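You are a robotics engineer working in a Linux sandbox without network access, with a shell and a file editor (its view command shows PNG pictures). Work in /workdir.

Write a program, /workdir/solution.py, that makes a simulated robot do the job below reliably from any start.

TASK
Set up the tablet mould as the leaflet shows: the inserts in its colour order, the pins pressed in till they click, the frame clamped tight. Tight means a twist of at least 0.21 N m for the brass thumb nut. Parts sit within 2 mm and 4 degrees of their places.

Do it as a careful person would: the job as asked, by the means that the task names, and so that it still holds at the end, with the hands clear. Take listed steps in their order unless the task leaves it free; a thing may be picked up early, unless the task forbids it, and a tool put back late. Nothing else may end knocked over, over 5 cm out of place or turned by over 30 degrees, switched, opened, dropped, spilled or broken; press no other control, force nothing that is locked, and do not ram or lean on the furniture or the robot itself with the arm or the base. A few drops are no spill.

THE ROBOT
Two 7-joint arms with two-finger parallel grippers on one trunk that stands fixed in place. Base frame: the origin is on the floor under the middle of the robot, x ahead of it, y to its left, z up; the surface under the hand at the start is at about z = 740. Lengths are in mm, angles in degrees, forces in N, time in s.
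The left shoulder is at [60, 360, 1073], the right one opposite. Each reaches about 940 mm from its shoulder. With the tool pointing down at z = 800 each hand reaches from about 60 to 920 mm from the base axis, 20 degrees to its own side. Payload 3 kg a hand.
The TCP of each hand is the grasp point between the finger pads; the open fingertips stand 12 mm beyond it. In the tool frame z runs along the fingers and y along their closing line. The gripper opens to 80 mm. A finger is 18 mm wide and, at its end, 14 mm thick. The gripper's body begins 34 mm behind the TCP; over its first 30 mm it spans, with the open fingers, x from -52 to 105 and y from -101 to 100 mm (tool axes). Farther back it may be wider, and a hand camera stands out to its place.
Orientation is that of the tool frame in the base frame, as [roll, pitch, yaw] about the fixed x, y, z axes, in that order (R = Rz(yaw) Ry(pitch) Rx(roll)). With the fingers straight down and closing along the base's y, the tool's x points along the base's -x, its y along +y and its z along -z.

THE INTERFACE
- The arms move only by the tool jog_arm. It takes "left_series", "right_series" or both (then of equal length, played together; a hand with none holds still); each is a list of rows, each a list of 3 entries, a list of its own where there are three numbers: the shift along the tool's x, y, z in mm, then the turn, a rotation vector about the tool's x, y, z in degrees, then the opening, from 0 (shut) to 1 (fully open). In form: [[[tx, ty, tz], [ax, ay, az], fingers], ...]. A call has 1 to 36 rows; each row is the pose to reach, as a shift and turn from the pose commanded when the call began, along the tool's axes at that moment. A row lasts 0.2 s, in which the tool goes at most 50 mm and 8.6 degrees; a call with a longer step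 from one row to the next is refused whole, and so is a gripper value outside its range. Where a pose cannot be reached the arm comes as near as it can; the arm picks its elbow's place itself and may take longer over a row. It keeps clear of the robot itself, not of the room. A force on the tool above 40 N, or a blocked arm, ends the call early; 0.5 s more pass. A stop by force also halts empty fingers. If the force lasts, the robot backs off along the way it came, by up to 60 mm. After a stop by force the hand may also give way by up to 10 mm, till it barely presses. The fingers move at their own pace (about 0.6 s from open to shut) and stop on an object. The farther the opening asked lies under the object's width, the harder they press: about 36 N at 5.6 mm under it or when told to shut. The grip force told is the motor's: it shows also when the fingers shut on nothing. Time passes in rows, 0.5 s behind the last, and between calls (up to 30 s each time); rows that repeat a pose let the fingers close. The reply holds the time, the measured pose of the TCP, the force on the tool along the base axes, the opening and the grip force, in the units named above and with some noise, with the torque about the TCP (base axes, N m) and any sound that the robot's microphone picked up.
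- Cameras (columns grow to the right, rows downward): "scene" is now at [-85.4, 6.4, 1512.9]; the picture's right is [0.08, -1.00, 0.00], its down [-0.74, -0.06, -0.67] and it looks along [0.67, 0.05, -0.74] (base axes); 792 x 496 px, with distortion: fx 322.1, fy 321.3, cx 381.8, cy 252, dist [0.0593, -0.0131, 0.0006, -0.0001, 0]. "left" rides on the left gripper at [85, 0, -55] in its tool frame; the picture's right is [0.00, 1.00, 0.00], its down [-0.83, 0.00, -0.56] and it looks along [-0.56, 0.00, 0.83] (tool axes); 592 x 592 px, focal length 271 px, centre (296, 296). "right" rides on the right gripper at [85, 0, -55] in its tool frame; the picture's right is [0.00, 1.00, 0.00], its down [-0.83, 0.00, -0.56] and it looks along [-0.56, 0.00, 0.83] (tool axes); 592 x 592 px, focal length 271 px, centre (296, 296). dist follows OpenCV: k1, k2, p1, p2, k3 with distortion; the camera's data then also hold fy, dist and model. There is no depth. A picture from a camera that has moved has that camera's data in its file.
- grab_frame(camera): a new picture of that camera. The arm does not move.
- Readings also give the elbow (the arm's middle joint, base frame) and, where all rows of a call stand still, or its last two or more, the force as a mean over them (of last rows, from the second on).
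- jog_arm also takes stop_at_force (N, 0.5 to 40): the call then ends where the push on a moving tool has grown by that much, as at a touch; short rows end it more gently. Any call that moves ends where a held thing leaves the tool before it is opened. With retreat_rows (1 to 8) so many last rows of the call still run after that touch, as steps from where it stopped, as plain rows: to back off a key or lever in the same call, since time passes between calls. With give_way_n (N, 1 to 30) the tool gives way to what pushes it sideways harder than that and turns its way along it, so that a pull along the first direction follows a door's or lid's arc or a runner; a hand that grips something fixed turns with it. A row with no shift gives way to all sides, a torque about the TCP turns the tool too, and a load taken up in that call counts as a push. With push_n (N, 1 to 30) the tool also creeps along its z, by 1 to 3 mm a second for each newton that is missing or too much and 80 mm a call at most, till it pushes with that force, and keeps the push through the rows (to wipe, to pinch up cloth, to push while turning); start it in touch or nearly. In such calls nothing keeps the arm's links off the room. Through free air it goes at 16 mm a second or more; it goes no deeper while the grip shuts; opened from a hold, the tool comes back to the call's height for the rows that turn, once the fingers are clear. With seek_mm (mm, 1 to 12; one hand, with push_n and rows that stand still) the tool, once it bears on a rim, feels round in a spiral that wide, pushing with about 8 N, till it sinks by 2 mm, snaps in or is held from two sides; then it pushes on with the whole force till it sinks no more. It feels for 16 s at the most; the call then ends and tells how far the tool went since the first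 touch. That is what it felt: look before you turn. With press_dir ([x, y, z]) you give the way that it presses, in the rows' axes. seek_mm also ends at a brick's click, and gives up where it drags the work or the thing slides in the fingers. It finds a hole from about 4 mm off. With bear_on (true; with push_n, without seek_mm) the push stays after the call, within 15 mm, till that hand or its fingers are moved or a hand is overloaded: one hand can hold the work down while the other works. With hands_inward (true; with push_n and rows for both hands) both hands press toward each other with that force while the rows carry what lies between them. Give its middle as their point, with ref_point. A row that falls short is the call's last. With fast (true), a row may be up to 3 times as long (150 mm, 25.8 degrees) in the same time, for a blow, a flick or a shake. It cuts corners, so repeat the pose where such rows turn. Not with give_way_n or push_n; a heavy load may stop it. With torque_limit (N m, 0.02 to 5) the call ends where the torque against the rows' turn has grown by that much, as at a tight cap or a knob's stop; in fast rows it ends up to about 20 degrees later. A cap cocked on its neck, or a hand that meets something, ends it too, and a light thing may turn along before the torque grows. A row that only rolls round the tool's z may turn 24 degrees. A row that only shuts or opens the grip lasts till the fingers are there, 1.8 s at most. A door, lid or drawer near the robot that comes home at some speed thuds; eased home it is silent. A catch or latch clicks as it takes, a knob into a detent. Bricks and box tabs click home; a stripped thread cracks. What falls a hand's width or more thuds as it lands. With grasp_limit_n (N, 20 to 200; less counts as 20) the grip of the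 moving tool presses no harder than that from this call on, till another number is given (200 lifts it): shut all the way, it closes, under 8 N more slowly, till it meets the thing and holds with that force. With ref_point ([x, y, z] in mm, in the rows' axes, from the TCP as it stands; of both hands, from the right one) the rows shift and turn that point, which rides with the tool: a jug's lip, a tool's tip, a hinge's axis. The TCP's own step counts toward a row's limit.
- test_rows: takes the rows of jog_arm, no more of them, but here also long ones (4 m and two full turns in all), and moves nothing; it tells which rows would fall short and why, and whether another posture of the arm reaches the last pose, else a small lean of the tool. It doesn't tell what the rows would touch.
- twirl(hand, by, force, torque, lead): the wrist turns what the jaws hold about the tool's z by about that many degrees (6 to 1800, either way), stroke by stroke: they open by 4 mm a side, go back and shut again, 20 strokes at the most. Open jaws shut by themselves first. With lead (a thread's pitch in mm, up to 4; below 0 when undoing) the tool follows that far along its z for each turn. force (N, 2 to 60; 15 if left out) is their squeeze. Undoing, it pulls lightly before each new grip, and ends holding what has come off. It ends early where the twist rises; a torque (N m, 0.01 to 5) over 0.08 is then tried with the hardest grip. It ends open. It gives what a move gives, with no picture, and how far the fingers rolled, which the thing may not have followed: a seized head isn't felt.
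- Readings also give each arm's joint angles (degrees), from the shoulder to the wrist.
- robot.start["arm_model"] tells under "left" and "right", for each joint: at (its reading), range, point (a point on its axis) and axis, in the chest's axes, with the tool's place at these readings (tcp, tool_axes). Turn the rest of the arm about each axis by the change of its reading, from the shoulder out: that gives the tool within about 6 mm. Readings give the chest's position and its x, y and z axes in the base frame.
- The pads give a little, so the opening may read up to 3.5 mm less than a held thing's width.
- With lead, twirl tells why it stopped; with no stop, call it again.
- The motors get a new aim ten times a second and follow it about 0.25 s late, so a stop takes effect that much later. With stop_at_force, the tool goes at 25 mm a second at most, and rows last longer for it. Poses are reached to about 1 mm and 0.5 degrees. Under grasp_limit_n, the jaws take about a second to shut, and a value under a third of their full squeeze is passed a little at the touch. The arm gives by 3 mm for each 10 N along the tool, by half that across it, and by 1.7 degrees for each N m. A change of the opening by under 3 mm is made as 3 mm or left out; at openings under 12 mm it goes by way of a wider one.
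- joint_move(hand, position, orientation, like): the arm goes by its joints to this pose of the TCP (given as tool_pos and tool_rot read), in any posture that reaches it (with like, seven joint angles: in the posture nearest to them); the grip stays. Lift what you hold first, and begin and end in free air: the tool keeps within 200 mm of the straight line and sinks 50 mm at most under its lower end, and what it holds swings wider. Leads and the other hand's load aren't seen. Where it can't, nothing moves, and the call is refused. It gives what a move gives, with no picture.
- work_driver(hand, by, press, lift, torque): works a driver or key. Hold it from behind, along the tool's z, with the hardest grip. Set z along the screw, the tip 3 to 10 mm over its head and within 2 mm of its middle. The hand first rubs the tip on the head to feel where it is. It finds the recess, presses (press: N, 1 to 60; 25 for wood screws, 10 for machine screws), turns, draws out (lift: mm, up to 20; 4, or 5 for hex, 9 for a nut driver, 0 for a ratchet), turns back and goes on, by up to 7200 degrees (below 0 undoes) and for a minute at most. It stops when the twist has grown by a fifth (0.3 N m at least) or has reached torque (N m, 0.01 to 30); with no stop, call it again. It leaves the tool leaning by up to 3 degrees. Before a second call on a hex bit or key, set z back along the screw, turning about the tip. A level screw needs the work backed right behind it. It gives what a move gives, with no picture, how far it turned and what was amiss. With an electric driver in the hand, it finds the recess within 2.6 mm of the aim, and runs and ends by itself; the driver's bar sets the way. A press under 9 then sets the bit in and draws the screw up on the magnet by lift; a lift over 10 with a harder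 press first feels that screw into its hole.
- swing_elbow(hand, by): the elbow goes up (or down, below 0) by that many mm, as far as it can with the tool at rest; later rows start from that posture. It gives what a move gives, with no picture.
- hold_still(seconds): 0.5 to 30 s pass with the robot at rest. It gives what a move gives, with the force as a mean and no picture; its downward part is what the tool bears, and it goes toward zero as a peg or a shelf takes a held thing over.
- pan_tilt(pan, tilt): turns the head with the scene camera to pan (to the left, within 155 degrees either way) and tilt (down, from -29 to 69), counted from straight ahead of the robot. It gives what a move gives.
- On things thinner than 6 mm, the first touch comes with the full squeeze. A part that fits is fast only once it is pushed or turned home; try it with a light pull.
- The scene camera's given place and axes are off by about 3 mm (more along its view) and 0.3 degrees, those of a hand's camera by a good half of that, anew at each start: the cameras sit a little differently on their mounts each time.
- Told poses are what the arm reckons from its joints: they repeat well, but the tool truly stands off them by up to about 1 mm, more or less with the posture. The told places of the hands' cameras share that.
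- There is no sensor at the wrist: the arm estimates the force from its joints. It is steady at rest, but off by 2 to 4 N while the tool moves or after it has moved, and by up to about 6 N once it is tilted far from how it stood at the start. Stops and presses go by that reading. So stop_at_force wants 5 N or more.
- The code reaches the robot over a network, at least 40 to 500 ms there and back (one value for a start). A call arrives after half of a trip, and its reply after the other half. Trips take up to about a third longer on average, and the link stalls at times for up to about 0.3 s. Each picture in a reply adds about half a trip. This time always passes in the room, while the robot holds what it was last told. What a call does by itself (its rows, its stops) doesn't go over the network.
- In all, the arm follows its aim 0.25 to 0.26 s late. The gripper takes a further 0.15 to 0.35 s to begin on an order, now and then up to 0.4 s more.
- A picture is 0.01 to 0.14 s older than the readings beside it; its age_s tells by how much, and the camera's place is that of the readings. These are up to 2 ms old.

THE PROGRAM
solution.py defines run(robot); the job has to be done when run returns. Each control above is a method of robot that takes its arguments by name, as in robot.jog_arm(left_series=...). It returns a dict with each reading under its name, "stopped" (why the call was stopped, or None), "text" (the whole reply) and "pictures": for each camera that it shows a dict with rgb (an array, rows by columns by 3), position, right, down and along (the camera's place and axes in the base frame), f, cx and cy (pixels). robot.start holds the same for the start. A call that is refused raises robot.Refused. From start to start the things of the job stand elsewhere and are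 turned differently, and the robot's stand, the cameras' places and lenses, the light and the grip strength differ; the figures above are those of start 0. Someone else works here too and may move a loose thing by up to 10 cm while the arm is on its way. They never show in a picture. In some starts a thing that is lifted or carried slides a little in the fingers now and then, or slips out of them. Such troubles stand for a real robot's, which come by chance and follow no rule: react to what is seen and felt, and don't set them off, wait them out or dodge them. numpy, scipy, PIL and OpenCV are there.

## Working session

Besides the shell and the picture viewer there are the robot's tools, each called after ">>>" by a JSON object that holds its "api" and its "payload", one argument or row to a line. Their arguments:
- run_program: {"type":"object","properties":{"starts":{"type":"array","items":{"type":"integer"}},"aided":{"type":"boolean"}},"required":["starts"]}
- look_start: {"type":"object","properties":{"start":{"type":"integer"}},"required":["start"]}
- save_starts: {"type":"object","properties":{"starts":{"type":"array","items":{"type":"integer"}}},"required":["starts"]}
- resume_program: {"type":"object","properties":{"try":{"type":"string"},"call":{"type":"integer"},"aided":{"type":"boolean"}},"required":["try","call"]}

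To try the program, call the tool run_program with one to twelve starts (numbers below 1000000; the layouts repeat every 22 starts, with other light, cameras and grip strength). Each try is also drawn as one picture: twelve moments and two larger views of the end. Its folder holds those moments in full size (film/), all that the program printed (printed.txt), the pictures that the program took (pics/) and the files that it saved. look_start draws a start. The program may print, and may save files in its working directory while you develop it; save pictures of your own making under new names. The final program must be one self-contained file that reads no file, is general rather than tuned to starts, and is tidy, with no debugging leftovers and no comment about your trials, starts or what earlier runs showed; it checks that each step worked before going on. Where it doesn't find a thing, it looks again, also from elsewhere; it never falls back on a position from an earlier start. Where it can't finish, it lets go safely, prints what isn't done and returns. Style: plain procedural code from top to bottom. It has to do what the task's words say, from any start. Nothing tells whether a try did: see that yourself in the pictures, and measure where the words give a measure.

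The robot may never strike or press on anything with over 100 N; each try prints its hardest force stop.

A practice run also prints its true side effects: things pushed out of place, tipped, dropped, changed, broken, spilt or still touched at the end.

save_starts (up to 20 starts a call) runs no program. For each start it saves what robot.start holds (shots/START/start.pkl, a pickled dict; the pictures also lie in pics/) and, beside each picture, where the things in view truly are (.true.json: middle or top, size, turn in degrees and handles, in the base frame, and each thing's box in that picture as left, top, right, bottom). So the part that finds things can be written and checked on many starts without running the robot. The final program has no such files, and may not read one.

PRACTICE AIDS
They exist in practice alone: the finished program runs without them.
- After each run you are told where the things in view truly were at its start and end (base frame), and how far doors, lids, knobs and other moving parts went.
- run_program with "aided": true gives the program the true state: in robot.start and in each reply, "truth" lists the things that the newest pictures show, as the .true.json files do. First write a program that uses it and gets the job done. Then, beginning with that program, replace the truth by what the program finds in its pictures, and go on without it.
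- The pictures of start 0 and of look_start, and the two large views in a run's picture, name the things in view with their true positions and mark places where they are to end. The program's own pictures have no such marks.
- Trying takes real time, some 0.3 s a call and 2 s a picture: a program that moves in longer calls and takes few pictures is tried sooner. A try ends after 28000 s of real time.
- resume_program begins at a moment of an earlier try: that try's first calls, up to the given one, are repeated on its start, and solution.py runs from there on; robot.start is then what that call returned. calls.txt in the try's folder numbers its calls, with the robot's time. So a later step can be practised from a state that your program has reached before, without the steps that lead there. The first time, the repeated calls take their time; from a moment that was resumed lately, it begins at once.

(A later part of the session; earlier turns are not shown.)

```bash
cd /workdir; cat dev/p4.py
```

```text
# ---------------------------------------------------------------- keeping track of the things

NEAR_FLAT = (50, 50, 1, 0.3, 0.3, 50)


def loose(kind, colour=None):
    return [thing for thing in state['loose'] if thing['kind'] == kind and colour in (None, thing['colour'])]


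def forget(things):
    state['loose'] = [thing for thing in state['loose'] if not any(thing is other for other in things)]


def name_of(thing):
    return f"the {thing['colour'] or ''} {thing['kind']}".replace('  ', ' ')


def without_fitted(views):
    """The views without the pins and nuts that are already on the mould."""
    fitted = [part for part in seated_parts(state['carrier']) if part['kind'] in ('pin', 'nut')]
    return [masked(view, fitted) for view in views]


def calibrate(views):
    for hand in SIDE:
        own = [view for view in views if view['hand'] == hand]
        state['mount'][hand] = np.median([mount_error(view)[0] for view in own], 0)
        for view in own:
            view['C'] = view['C'] + view['R'] @ state['mount'][hand]


def take_note(things):
    """Add these to the loose things, but none that is in doubt or would hang in the air. Gives the rest."""
    state['loose'] += [thing for thing in things if sure(thing)]
    account_for([state['carrier']] + state['loose'])
    doubtful = [thing for thing in things if not sure(thing) or headroom(height_map(thing)[1], solid(thing)) > 9]
    forget(doubtful)
    return doubtful


def survey(shift):
    """Find everything anew."""
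    carrier = state['carrier']
    views = overview(shift)
    if not state['mount']:
        calibrate(views + state['first views'])
    seen = find_large(carrier, views)
    moved = sure(seen) and (not sure(carrier) or 12 < norm(seen['p'] - carrier['p']) < 150)
    if moved:
        carrier.update(seen)
    if not sure(carrier):
        raise RuntimeError('the carrier is not to be seen')
    views = without_fitted(views)
    found = [find_large(lying('block', carrier['p'] - [110, 290, 0], 0, 'wood'), views)]
    if not carrier['framed']:
        found.append(find_frame(carrier['p'] - [100, 0, 0], views))
    for colour in set(COLOURS) - set(carrier['filled'].values()):
        found += find_inserts(views, colour)[:1]
    map_surroundings(views)
    state['loose'] = []
    state['leads'] = take_note(found + find_nuts(views) + find_pins(views))
    if moved:
        find_carrier()


def put_flat(thing, seen):
    thing.update(lying(thing['kind'], seen['p'], heading(seen['R'][:, 0]), thing['colour']), match=seen['match'])


def find_carrier():
    """Search for the carrier in close pictures of both its ends."""
    carrier, views = state['carrier'], []
    for y in (80, -80):
        place = points(carrier, [0, y, 0])
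        hand = nearest_hand(place)
        park(OTHER[hand])
        views.append(look_at(hand, place, height=900))
    seen = find_large(carrier, views)
    if not sure(seen):
        raise RuntimeError('the carrier is not to be seen')
    put_flat(carrier, seen)


def locate(thing, views, least=0.0):
    """Bring the place of the carrier, the frame or the block up to date; tells whether it was seen there."""
    seen = fit(thing, views, NEAR_FLAT)
    if seen['match'] < 0.72:
        other = find_large(thing, views)
        if other['match'] > seen['match'] + 0.04 and norm(other['p'] - thing['p']) < 20:
            seen = fit(other, views, NEAR_FLAT)
        elif other['match'] > seen['match'] + 0.1:
            return False
    if not sure(seen) or seen['match'] < least:
        return False
    put_flat(thing, seen)
    return True


def close_look(hand, thing):
    """Measure a thing and its large neighbours from two sides; gives the thing as it lies now, or None."""
    kind = thing['kind']
    park(OTHER[hand])
    views = without_fitted([look_at(hand, thing['p'], swing * SIDE[hand]) for swing in (35, -35)])
    for large in [state['carrier']] + loose('frame') + loose('block'):
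        if large is not thing and norm(solid(large) - thing['p']).min() < 70:
            locate(large, views, 0.68)
    if kind == 'frame':
        found = [dict(thing) if locate(thing, views, 0.72) else find_frame(thing['p'], views)]
    elif kind == 'insert':
        found = [right_way(insert, views) for insert in find_inserts(views, thing['colour'])[:1]]
    elif kind == 'nut':
        found = find_nuts(views)
    else:
        found = [fit(pin, views, (5, 5, 5, 1, 10, 10), (3, 2, 2)) for pin in find_pins(views, thing['p'])]
    found = [seen for seen in found if sure(seen) and norm(seen['p'] - thing['p']) < 130]
    forget([thing] + [other for other in loose(kind) if any(norm(other['p'] - seen['p']) < 25 for seen in found)])
    take_note(found)
    found = [seen for seen in loose(kind) if any(seen is other for other in found)]
    return min(found, key=lambda seen: norm(seen['p'] - thing['p']), default=None)


def follow_leads(kind, colour):
    """Look closely at doubtful sightings until one of them is the thing wanted."""
    leads = [lead for lead in state['leads'] if (lead['kind'], lead['colour']) == (kind, colour)]
    for lead in sorted(leads, key=lambda lead: -lead['match'])[:3]:
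        if close_look(nearest_hand(lead['p']), lead):
            return
    raise RuntimeError(f"{name_of({'kind': kind, 'colour': colour})} is not to be seen")


def check_hold(hand):
    if abs(state['reply'][hand + '_gripper_width'] - state['held'][hand]['width']) > 3:
        raise RuntimeError(f"{name_of(state['held'][hand])} has slipped")


def measure_hold(hand, views):
    """See how a thing sits in the fingers; it may have slid along the pads or swivelled between them."""
    check_hold(hand)
    p, R = pose(hand)
    thing = held_thing(hand)
    seen = fit(thing, views, (1.5, 0.7, 1.5, 0.7, 2, 0.7), (5, 4, 3, 2, 2), R)
    widest = 70 if seen['match'] < 0.8 and thing['kind'] in ('pin', 'nut') else 14
    starts = []
    for x, z, swivel in itertools.product((-6, 0, 6), (-4, 2, 8), range(-widest, widest + 1, 14)):
        S = matrix(swivel * R[:, 1])
        starts.append(dict(thing, p=p + S @ (thing['p'] - p) + R @ [x, 0, z], R=S @ thing['R']))
    moved = best_of(fit(start, views, (6, 0.7, 6, 0.7, 12, 0.7), axes=R) for start in starts)
    hold(hand, moved if moved['match'] > seen['match'] + 0.08 else seen)


# ---------------------------------------------------------------- taking and laying down

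LEANS = (0, 7, -7, 14, -14, 21, -21, 28, -28, 35, -35)
SKEWS = (0, 12, -12, 24, -24, 36, -36, 48, -48)
# Cost, play between a finger and the thing, margin around the fingers.
CARE = ((0, 8, 5), (3, 5, 3), (7, 3, 1.5), (12, 2, 0.5))
DETOUR = 25


def upward_axes(thing):
    """A thing's axes, so renamed that z points up."""
    if thing['kind'] == 'pin':
        return turn('z', heading(thing['R'][:, 0]))
    turns = [turn('x', angle) for angle in (0, 90, 180, 270)] + [turn('y', angle) for angle in (90, 270)]
    return max((thing['R'] @ S for S in turns), key=lambda axes: axes[2, 2])


def upright(thing):
    return thing['kind'] == 'pin' or thing['R'][2, 2] > 0.7


def grips(thing):
    """Ways to hold a thing: cost, point on it, yaw of the hand, width, and how far under
    that point the fingers reach at best and at least."""
    kind = thing['kind']
    if kind == 'pin':
        stations = ((0, 7, 9), (1, 11, 9), (2, 4, 9), (5, 15, 9), (2, -3, 9), (3, -19, 15), (9, 19, 9))
        sides = [(cost + abs(skew) / 3, (x, 0, 0), skew, width, 5, 2)
                 for cost, x, width in stations for skew in SKEWS if abs(skew) < 30 or abs(x) < 12]
        return sides + [(6, (0, 0, 0), 90, 52, 5, 3)]
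    if kind == 'frame':
        return [(abs(x) / 4 + abs(y) / 4, (x, y, 5), 0, 22, 8.5, 6) for x in (0, 9, -9, 18, -18) for y in (0, 68, -68)]
    axes = np.round(thing['R'].T @ upward_axes(thing))
    length, width, height = SIZE[kind] @ abs(axes)
    top = axes[:, 2] * height / 2
    if height > 20:
        return [(0, top, 90, length, 20, 17) if axes[2, 1] else (0, top, 0, width, 20, 17)]
    if kind == 'insert':
        return [(0, top, 0, width, 10, 7), (4, top, 90, length, 10, 7)]
    return [(0, top, yaw, width, *((12, 8) if upright(thing) else (13, 10))) for yaw in range(0, 180, 15)]


def in_fingers(thing, point, p, R):
    """Where a thing will be in the tool frame once the fingers have shut on a point of it."""
    axes = R.T @ thing['R']
    at = (points(thing, point) - p) @ R * [1, 0, 1]
    if thing['kind'] == 'pin' and abs(axes[1, 0]) < 0.7:
        axes = matrix(swing_onto(axes[:, 0], axes[:, 0] * [1, 0, 1])) @ axes
    return dict(thing, p=at - axes @ point, R=axes, station=point)


def hand_for(thing, held):
    """The pose of a hand that brings what it holds to the pose of this thing."""
    R = thing['R'] @ held['R'].T
    return thing['p'] - R @ held['p'], R


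def grasps(things, use):
    """Grasps that reach and room allow, the best first.

    use tells for a hand and its hold on the thing the cost and pose of putting it to use, or None.
    """
    options, ready = [], []
    for thing in things:
        room = height_map(thing)
        rolls = (0, 8, -8, 15, -15) if thing['kind'] == 'pin' else (0,)
        for style, flip, lean, roll, care in itertools.product(grips(thing), (0, 180), LEANS, rolls, CARE):
            options.append((style[0] + abs(lean) / 4 + abs(roll) / 2 + care[0], thing, room, style, flip, lean, roll, care))
    for n, (cost, thing, room, style, flip, lean, roll, care) in enumerate(sorted(options, key=lambda o: o[0])):
        while ready and ready[0][0] <= cost:
            yield heapq.heappop(ready)[-1]
        _, point, yaw, width, depth, least = style
        base = upward_axes(thing)
        R = base @ attitude(yaw + flip, lean, roll)
        p = points(thing, point) - R @ [lean / 5, 0, 12]
        p += base[:, 2] * ((9 - abs(lean) / 5) * abs(np.sin(np.radians(lean))) - depth)
        hands = [hand for hand in SIDE if spare_reach(hand, p, R) > 4]
        opening = min(width + 2 * care[1] + (0.35 * abs(yaw) + yaw ** 2 / 280 if width < 20 else 0), 80)
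        lift = max(0, 1 - finger_room(room, p, R, width, opening, care[2])) if hands else np.inf
        if depth - lift < least or not body_clear(room, p + lift * UP, R):
            continue
        p = p + lift * UP
        held = dict(in_fingers(thing, point, p, R), width=width)
        if thing['kind'] == 'pin' and yaw % 90 and headroom(room[0], p + solid(held) @ R.T) < -4:
            continue
        cost += 1.5 * lift + 10 * sum(norm(p - q) < 5 and norm(rotvec(R.T @ S)) < 6 for q, S in state['tried'])
        if not upright(thing) and thing['R'][2, 2] > -0.7:
            cost += 60 * max(0, held['R'][2, 2] + 0.45)
        for hand in hands:
            goal = use(hand, held) if upright(thing) else None
            total = cost + strain(hand, p, R) + (goal[0] if goal else DETOUR)
            if total < np.inf:
                heapq.heappush(ready, (total, n, hand, {
                    'hand': hand, 'thing': thing, 'p': p, 'R': R, 'opening': opening, 'held': held,
                    'goal': goal and goal[1:], 'cost': total}))
    yield from (entry[-1] for entry in sorted(ready))


def choose(things, use):
    """The best grasp that the arm confirms."""
    for grasp in itertools.islice(grasps(things, use), 25):
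        hand, p, R = grasp['hand'], grasp['p'], grasp['R']
        park(OTHER[hand])
        above = (at_height(p, TRANSIT), R)
        onward = [(at_height(grasp['goal'][0], TRANSIT), grasp['goal'][1]), grasp['goal']] if grasp['goal'] else []
        if in_reach(hand, above, (p, R), above, *onward):
            return grasp
    return None


def grip(hand, thing, station, size):
    """Shut the fingers on a point of a thing where it has this size. Inserts are soft."""
    width, soft = set_fingers(hand, 0), thing['kind'] == 'insert'
    if not size - (16 if soft else 3.6) < width < size + 2.5:
        raise RuntimeError(f'the fingers missed {name_of(thing)}')
    held = state['held'][hand] = dict(in_fingers(thing, station, *pose(hand)), width=width, size=size)
    if soft:
        held['squash'] = np.where(abs(held['R'][1]) > 0.7, width / size, 1)


def take(grasp):
    hand, thing, p, R = grasp['hand'], grasp['thing'], grasp['p'], grasp['R']
    state['tried'].append((p, R))
    state['opening'][hand] = grasp['opening']
    travel(hand, p + 55 * UP, R)
    seen = fit(thing, [look(hand)], (5, 5, 0.7, 1, 1, 8) if thing['kind'] == 'pin' else (5, 5, 0.7, 0.3, 0.3, 5))
    if seen['match'] < SURE[thing['kind']] - 0.12 or norm(seen['p'] - thing['p']) > 6:
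        raise RuntimeError(f'{name_of(thing)} has moved')
    S = turn('z', rotvec(seen['R'] @ thing['R'].T)[2])
    p, R = at_height(seen['p'] + S @ (p - thing['p']), p[2]), S @ R
    move(hand, (p + 22 * UP, R), step=15, within=EXACT)
    if not lower(hand, p, R):
        raise RuntimeError(f'something is in the way of {name_of(thing)}')
    grip(hand, dict(seen, p=at_height(seen['p'], thing['p'][2])), grasp['held']['station'], grasp['held']['width'])
    forget([thing])
    move(hand, (p + 12 * UP, R), step=4)
    rise(hand, p[2] + 28)
    check_hold(hand)
    state['tried'].pop()


def let_go(hand, play):
    set_fingers(hand, state['held'].pop(hand)['size'] + 2 * play)


def laying_lean(held):
    """The lean of the hand at which what it holds comes down best on a bare table."""
    bare = np.full(MAP_SIZE, TABLE, np.float32)
    ways = []
    for lean in range(-55, 40, 2):
        R = attitude(0, lean)
        axes = R @ held['R']
        tilt = np.degrees(np.arcsin(abs(axes[2, 0])) if held['kind'] == 'pin' else np.arccos(min(abs(axes[2, 2]), 1)))
        p = np.array([600, 0, TABLE - (solid(held) @ R.T)[:, 2].min()])
        drop = max(0, 1 - finger_room([bare], p, R, held['width'], held['size'], 0), 7 - headroom(bare, p + HAND_BODY @ R.T))
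        ways.append((tilt / 2 + drop + 30 * (tilt > 45) + 10 * (axes[2, 2] < 0 and held['kind'] != 'pin'), lean))
    return min(ways)[1]


def lay_down(hand, receiver):
    """Put what a hand holds on a free part of the table that the receiving hand reaches with ease."""
    held, room = state['held'][hand], height_map()
    clearance, lean, places = clearance_map(room), laying_lean(held), []
    for xy, yaw in itertools.product(grid(np.arange(440, 820, 30), np.arange(-400, 520, 30)).reshape(-1, 2), range(0, 360, 30)):
        if headroom(clearance, np.append(xy, 0)[None]) < 30:
            continue
        R = attitude(yaw, lean)
        thing = dict(held, R=R @ held['R'], p=np.append(xy, 0))
        thing['p'][2] = TABLE - solid(thing)[:, 2].min()
        gap = headroom(clearance, solid(thing) * [1, 1, 0])
        p = thing['p'] - R @ held['p']
        drop = max(0.5, 1 - finger_room(room, p, R, held['width'], held['size'] + 10, 2),
                   7 - headroom(room[1], p + HAND_BODY @ R.T))
        if gap > 15 and drop < 35:
            cost = (strain(hand, p, R) + drop + max(0, 55 - gap) / 3 + norm(p - pose(hand)[0]) / 150
                    + max(0, 70 - spare_reach(receiver, thing['p'], DOWN)) / 4)
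            places.append((cost, thing, p + drop * UP, R))
    park(OTHER[hand])
    for cost, thing, p, R in sorted(places, key=lambda place: place[0])[:20]:
        if cost < np.inf and in_reach(hand, (at_height(p, TRANSIT), R), (p, R)):
            travel(hand, p + 25 * UP, R)
            lower(hand, p, R, 7)
            let_go(hand, 5)
            move(hand, (p - 30 * R[:, 2] + 10 * UP, R), step=15)
            rise(hand)
            state['loose'].append(dict(thing, squash=1))
            return
    raise RuntimeError(f'there is no place to lay {name_of(held)} down')


def pass_on(giver, station, size, taker_pose):
    """The other hand takes over what a hand offers, at a point where it has this size."""
    taker = OTHER[giver]
    state['opening'][taker] = min(size + 21, 80)
    p, R = taker_pose(held_thing(giver))
    travel(taker, p - 60 * R[:, 2], R)
    measure_hold(giver, [look(giver), hide_fingers(look(taker), giver)])
    thing = held_thing(giver)
    p, S = taker_pose(thing)
    if norm(rotvec(R.T @ S)) > 20:
        raise RuntimeError(f'{name_of(thing)} has turned in the fingers')
    move(taker, (p - 25 * S[:, 2], S), step=20, within=1.5)
    if not follow(taker, way(taker, [(p, S)], 5), stop_at_force=8) and norm(pose(taker)[0] - p) > 3:
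        raise RuntimeError(f'the hands meet before {name_of(thing)} is reached')
    grip(taker, thing, station, size)
    let_go(giver, 10)
    p, R = pose(giver)
    move(giver, (p - 65 * R[:, 2], R), step=15)
    return taker


def meeting_place(giver, z):
    return np.array([state['carrier']['p'][0] - 115, 20 * SIDE[giver], z])


def turn_over(giver):
    """Pass a part that is upside down to the other hand, which faces the first and holds it crosswise."""
    held, taker = state['held'][giver], OTHER[giver]
    crosswise = held['R'].T @ np.cross(held['R'][:, 2], [0, 1, 0])
    size = SIZE[held['kind']][int(abs(crosswise[1]) > 0.7)]
    station = np.array([0, 0, SIZE[held['kind']][2] / 2])

    def taker_pose(thing, flip):
        z, y = -thing['R'][:, 2], flip * thing['R'] @ crosswise / norm(crosswise)
        return points(thing, station) - 2 * z, np.column_stack([np.cross(y, z), y, z])

    ways = []
    for spin, flip in itertools.product(range(0, 360, 15), (1, -1)):
        thing = dict(held, p=meeting_place(giver, 910), R=turn('x', 90 * SIDE[giver]) @ turn('z', spin))
        poses = {giver: hand_for(thing, held), taker: taker_pose(thing, flip)}
        cost = sum(strain(hand, *poses[hand]) - poses[hand][1][2, 0] for hand in SIDE)
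        ways.append((cost, spin, flip, poses))
    park(taker)
    for cost, _, flip, poses in sorted(ways)[:12]:
        if cost < np.inf and all(body_clear(height_map(), *poses[hand]) for hand in SIDE):
            p, R = poses[taker]
            if in_reach(giver, poses[giver]) and in_reach(taker, (p - 60 * R[:, 2], R)):
                travel(giver, *poses[giver])
                pass_on(giver, station, size, lambda thing: taker_pose(thing, flip))
                park(giver)
                return taker
    raise RuntimeError(f'{name_of(held)} cannot be turned over')


def drag(thing):
    """Draw a thing out of a tight or far place by bearing on it with the shut fingers."""
    room = height_map(thing)
    clearance = clearance_map(room)
    shape, pin = solid(thing), thing['kind'] == 'pin'
    top = thing['p'] + 5.5 * UP if pin else at_height(thing['p'], shape[:, 2].max())
    shifts = []
    for angle, length in itertools.product(range(0, 360, 20), (30, 50, 70, 90)):
        shift = turn('z', angle + heading(thing['R'][:, 0]))[:, 0] * length
        if (not pin or abs(np.sin(np.radians(angle))) < 0.7) and all(
                headroom(room[0], shape + shift * t) > -2 for t in np.arange(1, 11) / 10):
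            ease = (min(headroom(clearance, (shape + shift) * [1, 1, 0]), 60) - length / 8
                    + min(spare_reach(nearest_hand(top), top + shift, DOWN), 40))
            shifts.append((ease, shift))
    for _, shift in sorted(shifts, key=lambda pair: -pair[0])[:12]:
        for lean, yaw, hand in itertools.product(LEANS, range(0, 360, 15), SIDE):
            p, R = touch_pose(top, attitude(yaw, lean))
            if all(strain(hand, q, R) < 8 and body_clear(room, q, R) and finger_room(room, q, R, 0, 0, 1) > 0
                   for q in (p, p + shift / 2, p + shift)):
                park(OTHER[hand])
                if in_reach(hand, (at_height(p, TRANSIT), R), (p, R), (p + shift, R)):
                    state['opening'][hand] = 0
                    travel(hand, p + 12 * UP, R)
                    push_down(hand, 6)
                    follow(hand, way(hand, [(pose(hand)[0] + shift, R)], 5), push_n=6, press_dir=(-UP @ R).tolist())
                    rise(hand)
                    thing['p'] = thing['p'] + shift
                    return
    raise RuntimeError(f'there is no way to take {name_of(thing)}')


def clear_around(thing):
    """Move aside the part of the job that hems a thing in, or else draw the thing out."""
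    others = [other for other in state['loose'] if other is not thing and other['kind'] != 'block']
    for other in sorted(others, key=lambda other: norm(solid(other) - thing['p']).min()):
        if norm(solid(other) - thing['p']).min() < 55:
            other = close_look(nearest_hand(other['p']), other)
            grasp = other and choose([other], lambda hand, held: None)
            if grasp:
                take(grasp)
                lay_down(grasp['hand'], grasp['hand'])
                return
    drag(thing)


def fetch(kind, colour, use, able):
    """Take a thing in such a way that it can be put to use, if need be by laying it down elsewhere first.

    able are the hands that can do so. Gives the hand that holds it.
    """
    for _ in range(6):
        for hand in SIDE:
            unwind(hand)
        if not loose(kind, colour):
            follow_leads(kind, colour)
        things = loose(kind, colour)
        first = next(grasps(things, use), {'thing': things[0], 'hand': nearest_hand(things[0]['p'])})
        thing = close_look(first['hand'], first['thing'])
        if not thing:
            raise RuntimeError(f"{name_of(first['thing'])} is no longer where it was")
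        grasp = choose([thing], use)
        if not grasp:
            clear_around(thing)
            continue
        hand = grasp['hand']
        take(grasp)
        if grasp['goal']:
            return hand
        if kind != 'pin' and thing['R'][2, 2] < -0.7:
            hand = turn_over(hand)
        lay_down(hand, hand if hand in able else OTHER[hand])
    raise RuntimeError(f'no useful grip on {name_of(thing)} was found')
```

```bash
cd /workdir; cat dev/p5.py
```

```text
# ---------------------------------------------------------------- putting parts in their places

def seat_poses(hand, held, seats, room):
    """The ways for a hand to bring what it holds to one of these seats: cost, pose and number, easiest first."""
    ways = []
    for n, seat in enumerate(seats):
        p, R = hand_for(seat, held)
        cost = strain(hand, p, R)
        if hand in state['held']:
            cost += norm(rotvec(pose(hand)[1].T @ R)) / 100
        width = held['width'] - 8 * (held['width'] > 48)
        if cost < np.inf and body_clear(room, p, R) and finger_room(room, p, R, width, width + 5, 0) > -2:
            ways.append((cost, p, R, n))
    return sorted(ways, key=lambda found: found[0])


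def seat_pose(hand, held, seats, room):
    return next((found[:3] for found in seat_poses(hand, held, seats, room)), None)


def spun(seat, axis, step):
    """A seat in all the turns about one of its axes that are the same to it."""
    return [dict(seat, R=seat['R'] @ turn(axis, angle)) for angle in range(0, 360, step)]


def able_hands(p):
    """The hands that reach a place when they lean outward."""
    return [hand for hand in SIDE if spare_reach(hand, p, attitude(0, 25)) > 10]


def line_up(hand, seats, height):
    """Bring a held part over its seat and measure both in one picture. Gives the hand's pose at the seat."""
    for _ in range(4):
        for _, p, R, n in seat_poses(hand, state['held'][hand], seats(), height_map()):
            if in_reach(hand, (p + height * UP, R), (p, R)):
                break
        else:
            raise RuntimeError(f"{name_of(state['held'][hand])} does not reach its place as it is held")
        if norm((pose(hand)[0] - p)[:2]) > 30:
            travel(hand, p + height * UP, R)
        move(hand, (p + height * UP, R))
        view = look(hand)
        measure_hold(hand, [view])
        if not locate(state['carrier'], [masked(view, [held_thing(hand)])]):
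            raise RuntimeError('the carrier is no longer where it was')
        q, S = hand_for(seats()[n], state['held'][hand])
        if norm(q - p) < 5 and norm(rotvec(S.T @ R)) < 5:
            return q, S
    raise RuntimeError(f"{name_of(state['held'][hand])} cannot be lined up")


def press_on(hand, top, R, opening, force):
    """Press on a place with the fingertips. Gives how far above it they stay and what was heard."""
    p, R = touch_pose(top, R)
    rise(hand, p[2] + 16)
    state['opening'][hand] = opening
    if norm((pose(hand)[0] - p)[:2]) > 20:
        travel(hand, p + 16 * UP, R)
    move(hand, (p + 16 * UP, R))
    set_fingers(hand, opening)
    z, heard = push_down(hand, force, 14)
    rise(hand, p[2] + 45)
    return z - p[2], heard


def presser(top):
    """A hand and an attitude for pressing on a place of the mould."""
    hand = nearest_hand(top)
    park(OTHER[hand])
    yaw = (heading(state['carrier']['R'][:, 0]) + 90) % 180 - 90
    lean = next((lean for lean in range(0, 30, 5) if spare_reach(hand, top, attitude(yaw, lean)) > 20), 30)
    return hand, attitude(yaw, lean)


def inspect(hand, part, slack):
    """Look at a part on the mould from two sides. Gives it as seen, and the views."""
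    views = [look_at(hand, part['p'], swing * SIDE[hand]) for swing in (-25, 25)]
    return fit(part, views, slack), views


def press_insert(k, colour, hand, R, opening):
    """Press an insert into its pocket and look at it; tells whether it sits right."""
    carrier = state['carrier']
    for force in (18, 28):
        gap, _ = press_on(hand, points(insert_seat(carrier, k, colour), [0, 0, 9]), R, opening, force)
        if gap < 1:
            break
    seen, views = inspect(hand, insert_seat(carrier, k, colour), (3, 3, 1, 3, 3, 4))
    locate(carrier, [masked(view, [seen]) for view in views])
    seat = insert_seat(carrier, k, colour)
    if (gap > 2 or not sure(seen) or norm((seen['p'] - seat['p'])[:2]) > 4.5
            or norm(rotvec(right_way(seen, views)['R'].T @ seat['R'])) > 4):
        return False
    forget(loose('insert', colour))
    carrier['filled'][k] = colour
    return True


def set_insert(k, colour):
    carrier, room = state['carrier'], height_map()

    def seats():
        return [insert_seat(carrier, k, colour)]

    if any(norm(insert['p'] - seats()[0]['p']) < 10 for insert in loose('insert', colour)):
        if press_insert(k, colour, *presser(seats()[0]['p']), 40):
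            return
    hand = fetch('insert', colour, lambda hand, held: seat_pose(hand, held, seats(), room), able_hands(seats()[0]['p']))
    p, R = line_up(hand, seats, 50)
    move(hand, (p + 11 * UP, R), step=15, within=EXACT)
    z, _ = push_down(hand, 9, 10)
    if z > p[2] + 3.2:
        z, _ = push_down(hand, 14, seek_mm=3)
    if z > p[2] + 4:
        raise RuntimeError(f'the {colour} insert does not go into its pocket')
    size = state['held'][hand]['size']
    let_go(hand, 1 if size < 60 else 3)
    if not press_insert(k, colour, hand, R, size - 12):
        raise RuntimeError(f'the {colour} insert does not sit right')


def meeting(giver, pin):
    """Cost and pose for a hand to offer a pin head first, or None if its hold on the pin does not allow it."""
    angle = np.degrees(np.arccos(pin['R'][2, 0]))
    if abs(pin['R'][1, 0]) > 0.3 or not (3 < pin['station'][0] < 16 and 80 < angle < 113):
        return None
    lean, side = 15 + angle / 2, SIDE[giver]
    R = attitude(-90 * side, lean) if pin['R'][0, 0] > 0 else attitude(90 * side, -lean)
    return abs(angle - 91) / 2.5, meeting_place(giver, 875), R


def hand_over(giver):
    """Pass a pin from the hand that holds its shank to the other, which takes it by the head."""
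    def taker_pose(pin):
        R = attitude(90 * SIDE[giver], 60)
        R = matrix(swing_onto(R @ turn('y', 30)[:, 2], pin['R'][:, 0])) @ R
        return points(pin, [-20, 0, 0]) - 3 * R[:, 2], R

    offer = meeting(giver, state['held'][giver])
    if not offer:
        raise RuntimeError('the pin lies askew in the fingers')
    travel(giver, *offer[1:])
    taker = pass_on(giver, (-20, 0, 0), 15, taker_pose)
    p, R = pose(giver)
    sideways = min((R @ turn('z', roll) for roll in (60, -60)), key=lambda S: strain(giver, p, S))
    move(giver, (p, sideways))
    measure_hold(taker, [look(taker), hide_fingers(look(giver), taker)])
    park(giver)
    return taker


def set_pin():
    carrier = state['carrier']
    free = [k for k in range(4) if k not in carrier['pinned']]
    givers = [OTHER[hand] for k in free for hand in able_hands(pin_seat(carrier, k)['p'] + 20 * UP)]
    hand = hand_over(fetch('pin', 'red', lambda hand, held: meeting(hand, held) if hand in givers else None, givers))
    k = min(free, key=lambda k: -SIDE[hand] * pin_seat(carrier, k)['p'][1])
    # The hand's camera cannot tell well how far away the tip is, so further tries go along its line of sight.
    for farther in (0, 3.5, -3.5, 7, -7):
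        p, R = line_up(hand, lambda: spun(pin_seat(carrier, k), 'x', 10), 55)
        p = p + farther * np.cross(UP, R[:, 1])
        move(hand, (p + 30 * UP, R), step=15, within=EXACT)
        z, heard = push_down(hand, 25, seek_mm=4)
        if z < p[2] + 6 or 'snap' in heard:
            break
        rise(hand, p[2] + 55)
    else:
        raise RuntimeError('the pin does not find its hole')
    let_go(hand, 8)
    carrier['pinned'].append(k)
    rise(hand, p[2] + 45)
    if 'snap' in heard:
        state['clicked'].add(k)


def press_pin(k):
    """Make sure that a pin stands in its hole and is home."""
    carrier = state['carrier']
    hand, R = presser(pin_seat(carrier, k)['p'])
    seen, views = inspect(hand, pin_seat(carrier, k), (1, 1, 6, 2, 2, 1))
    locate(carrier, views)
    seat = pin_seat(carrier, k)
    if seen['match'] < 0.45 or norm((seen['p'] - seat['p'])[:2]) > 4:
        carrier['pinned'].remove(k)
        state['clicked'].discard(k)
        raise RuntimeError('a pin does not stand in its hole')
    if k in state['clicked'] and seen['p'][2] < seat['p'][2] + 2.5:
        return
    gap, heard = press_on(hand, points(seat, [-PIN_TIP, 0, 0]), R, 0, 28)
    if gap > 2.5 and 'snap' not in heard:
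        raise RuntimeError('a pin does not click home')
    state['clicked'].add(k)


def check_frame(hand):
    """Tells whether the frame lies on the inserts with the studs through its holes."""
    carrier = state['carrier']
    park(OTHER[hand])
    seen, views = inspect(hand, dict(carrier, framed=True), (3, 3, 3, 2, 2, 3))
    if not sure(seen) or abs(seen['p'][2] - carrier['p'][2]) > 4 or norm(seen['R'][:2, 2]) > 0.03:
        return False
    forget(loose('frame'))
    carrier['framed'] = True
    locate(carrier, views)
    return True


def set_frame():
    carrier, room = state['carrier'], height_map()

    def seats():
        return spun(frame_seat(carrier), 'z', 180)

    def use(hand, held):
        return seat_pose(hand, held, seats(), room) if held['station'][1] == 0 else None

    if any(norm(frame['p'] - seats()[0]['p']) < 10 for frame in loose('frame')) and check_frame(nearest_hand(carrier['p'])):
        return
    hand = fetch('frame', None, use, able_hands(carrier['p']))
    for yaw in (0, 0.5, -0.5):
        p, R = line_up(hand, seats, 60)
        R = turn('z', yaw) @ R
        move(hand, (p + 30 * UP, R), step=15, within=EXACT)
        follow(hand, way(hand, [(p, R)], 2), stop_at_force=10)
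        if pose(hand)[0][2] > p[2] + 4:
            push_down(hand, 10, seek_mm=2)
        if pose(hand)[0][2] < p[2] + 4:
            break
        rise(hand, p[2] + 60)
    else:
        raise RuntimeError('the frame does not go over the studs')
    let_go(hand, 3)
    rise(hand)
    if not check_frame(hand):
        raise RuntimeError('the frame does not sit right')


# ---------------------------------------------------------------- the nuts

TORQUE = 0.32
PITCH = 1.25
RUN_DOWN = 1800


def upright_hand(top, room):
    """The hand that can stand upright over a stud and turn about it, or None."""
    hand = nearest_hand(top)
    if spare_reach(hand, top, DOWN) > 12 and all(body_clear(room, top, attitude(yaw)) for yaw in range(0, 360, 20)):
        return hand
    return None


def draw_near(k):
    """Draw the mould by a stud until a hand can work on that stud."""
    carrier, room = state['carrier'], height_map()
    for _ in range(3):
        top = stud_top(carrier, k)
        if upright_hand(top, room):
            return
        hand = nearest_hand(top)
        park(OTHER[hand])
        R = attitude(heading(from_shoulder(hand, top)) / 2, 25)
        if not locate(carrier, [look_at(hand, top)]):
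            raise RuntimeError('the carrier is no longer where it was')
        top = stud_top(carrier, k)
        pull = next((d for d in range(5, 60, 5) if upright_hand(top - [d - 4, 0, 0], room)), 60)
        p, R = touch_pose(top - 10 * UP, R)
        state['opening'][hand] = 24
        travel(hand, p + 25 * UP, R)
        if not lower(hand, p, R) or not 5 < set_fingers(hand, 0) < 10:
            raise RuntimeError('the stud was missed')
        follow(hand, way(hand, [(p - [pull, 0, 0], R)], 4))
        set_fingers(hand, 24)
        rise(hand)
        find_carrier()
        room = height_map()
    raise RuntimeError('a stud stays out of reach')


def twirl(hand, most, squeeze):
    """Screw a nut down by this angle at most. Gives the angle turned and whether the torque was reached."""
    angle, tight = 0, False
    while not tight and angle < most - 30:
        reply = command('twirl', hand=hand, by=min(most - angle, 900), lead=PITCH, torque=TORQUE, force=squeeze)
        state['opening'][hand] = reply[hand + '_gripper_width']
        tight = 'torque asked' in str(reply['stopped'])
        angle += max(abs(reply.get('fingers rolled', 0)), 0 if tight else 100)
    return angle, tight


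def start_nut(k):
    """Set a nut on its stud and run it most of the way down."""
    carrier = state['carrier']
    draw_near(k)
    room = height_map()
    worker = upright_hand(stud_top(carrier, k), room)

    def seats():
        return spun(nut_seat(carrier, k, 7), 'z', 15)

    def use(hand, held):
        return seat_pose(hand, held, seats(), room) if hand == worker and held['R'][2, 2] < -0.998 else None

    hand = fetch('nut', 'brass', use, [worker])
    p, R = line_up(hand, seats, 45)
    if R[2, 2] > -0.995:
        raise RuntimeError('the nut lies askew in the fingers')
    move(hand, (p + 10 * UP, R), step=15, within=EXACT)
    z, _ = push_down(hand, 8, 10)
    if z > p[2] + 3.5:
        z, _ = push_down(hand, 8, seek_mm=3)
    if z > p[2] + 3.5:
        raise RuntimeError('the nut does not find its stud')
    state['held'].pop(hand)
    twirl(hand, RUN_DOWN, 25)
    rise(hand, p[2] + 45)
    seen, _ = inspect(hand, nut_seat(carrier, k, 3), (2, 2, 5, 1, 1, 1))
    if seen['match'] < 0.4 or seen['p'][2] > nut_seat(carrier, k, 5)['p'][2]:
        raise RuntimeError('the nut does not take the thread')
    carrier['nuts'].append(k)


def tighten(k):
    """Turn a nut until it takes the torque. Gives the angle that this took."""
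    carrier = state['carrier']
    hand = nearest_hand(stud_top(carrier, k))
    park(OTHER[hand])
    state['opening'][hand] = 44
    top = stud_top(carrier, k)
    R = attitude(wrist_middle(hand, top, DOWN) + 45 * SIDE[hand])
    travel(hand, top + 50 * UP, R)
    view = look(hand)
    locate(carrier, [view])
    seen = fit(nut_seat(carrier, k, 2), [view], (1, 1, 4, 0.5, 0.5, 0.1))
    if seen['match'] < 0.35:
        carrier['nuts'].remove(k)
        raise RuntimeError('a nut is not on its stud')
    home = nut_seat(carrier, k)['p']
    p = at_height((home + seen['p']) / 2, max(seen['p'][2], home[2]) + 7.5)
    move(hand, (p + 20 * UP, R), step=15, within=EXACT)
    if not lower(hand, p, R):
        raise RuntimeError('something is in the way of a nut')
    angle, tight = twirl(hand, 1200, 40)
    rise(hand, p[2] + 45)
    if not tight:
        raise RuntimeError('a nut does not come tight')
    return angle


# ---------------------------------------------------------------- the job

SHIFTS = ((0, 0, 0), (40, -50, 12), (-10, 50, -12), (70, 20, 0))


def read_leaflet():
    """The colour order, once two looks at the leaflet agree on it."""
    carrier, readings = state['carrier'], []
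    hand = nearest_hand(carrier['p'])
    park(OTHER[hand])
    for x, y, z in ((-110, -60, 930), (-110, 30, 910), (-70, -20, 960), (-140, 90, 900), (-140, -120, 900), (-60, 60, 920)):
        travel(hand, at_height(carrier['p'] + [x, y, 0], z), attitude(0, 30))
        order = read_order(look(hand), carrier)
        if order and order in readings:
            state['order'] = order
            return
        readings.append(order)
    raise RuntimeError('the leaflet cannot be read')


def free_hands():
    """Get both hands out of the work and lay down what they still hold."""
    for hand in sorted(SIDE, key=lambda hand: hand in state['held']):
        if state['opening'][hand] == 0:
            width = set_fingers(hand, 0)
            if width < 2:
                state['held'].pop(hand, None)
            if hand not in state['held']:
                set_fingers(hand, width + 14)
        p, R = pose(hand)
        if R[2, 2] > -0.7:
            move(hand, (p - 50 * R[:, 2], R), step=15)
        rise(hand)
    for hand in list(state['held']):
        lay_down(hand, hand)


def attempt(step, *arguments, tries=6):
    """Do a step; after a mishap free the hands, find everything anew and try again."""
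    for n in range(tries):
        try:
            if n:
                free_hands()
                survey(SHIFTS[n % len(SHIFTS)])
            return step(*arguments)
        except (RuntimeError, state['robot'].Refused) as trouble:
            print(f'Trouble: {trouble}')
            if n == tries - 1:
                raise


def find_parts():
    if 'surroundings' not in state:
        survey(SHIFTS[0])


def pin_step():
    carrier = state['carrier']
    if set(carrier['pinned']) == state['pressed']:
        set_pin()
    k = carrier['pinned'][-1]
    press_pin(k)
    state['pressed'].add(k)


def nut_step(k, finish):
    if k not in state['carrier']['nuts']:
        start_nut(k)
    return tighten(k) if finish else None


def run(robot):
    carrier = dict(lying('carrier', (700, 80), 0), match=0, filled={}, pinned=[], framed=False, nuts=[])
    state.update(robot=robot, reply=robot.start, opening={'left': 80, 'right': 80}, gain={}, mount={}, held={},
                 carrier=carrier, loose=[], leads=[], tried=[], clicked=set(), pressed=set())
    state['first views'] = [make_view(robot.start['pictures'][hand], hand, *pose(hand), 80) for hand in SIDE]
    remaining = ['the inserts', 'the pins', 'the frame', 'the nuts']
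    try:
        attempt(find_parts)
        attempt(read_leaflet)
        for k, colour in enumerate(state['order']):
            attempt(set_insert, k, colour)
        remaining.pop(0)
        for _ in POCKETS:
            attempt(pin_step)
        remaining.pop(0)
        attempt(set_frame)
        remaining.pop(0)
        for k in range(2):
            attempt(draw_near, k)
        attempt(nut_step, 0, False)
        attempt(nut_step, 1, True)
        for k in (0, 1, 0, 1, 0, 1):
            if attempt(nut_step, k, True) < 30:
                break
        remaining.pop(0)
    except (RuntimeError, robot.Refused):
        print('Not done:', ', '.join(remaining))
    try:
        free_hands()
        for hand in SIDE:
            park(hand)
    except (RuntimeError, robot.Refused) as trouble:
        print(f'The hands could not be cleared: {trouble}')
    if not remaining:
        print('The mould is set up:', ', '.join(state['order']))
```

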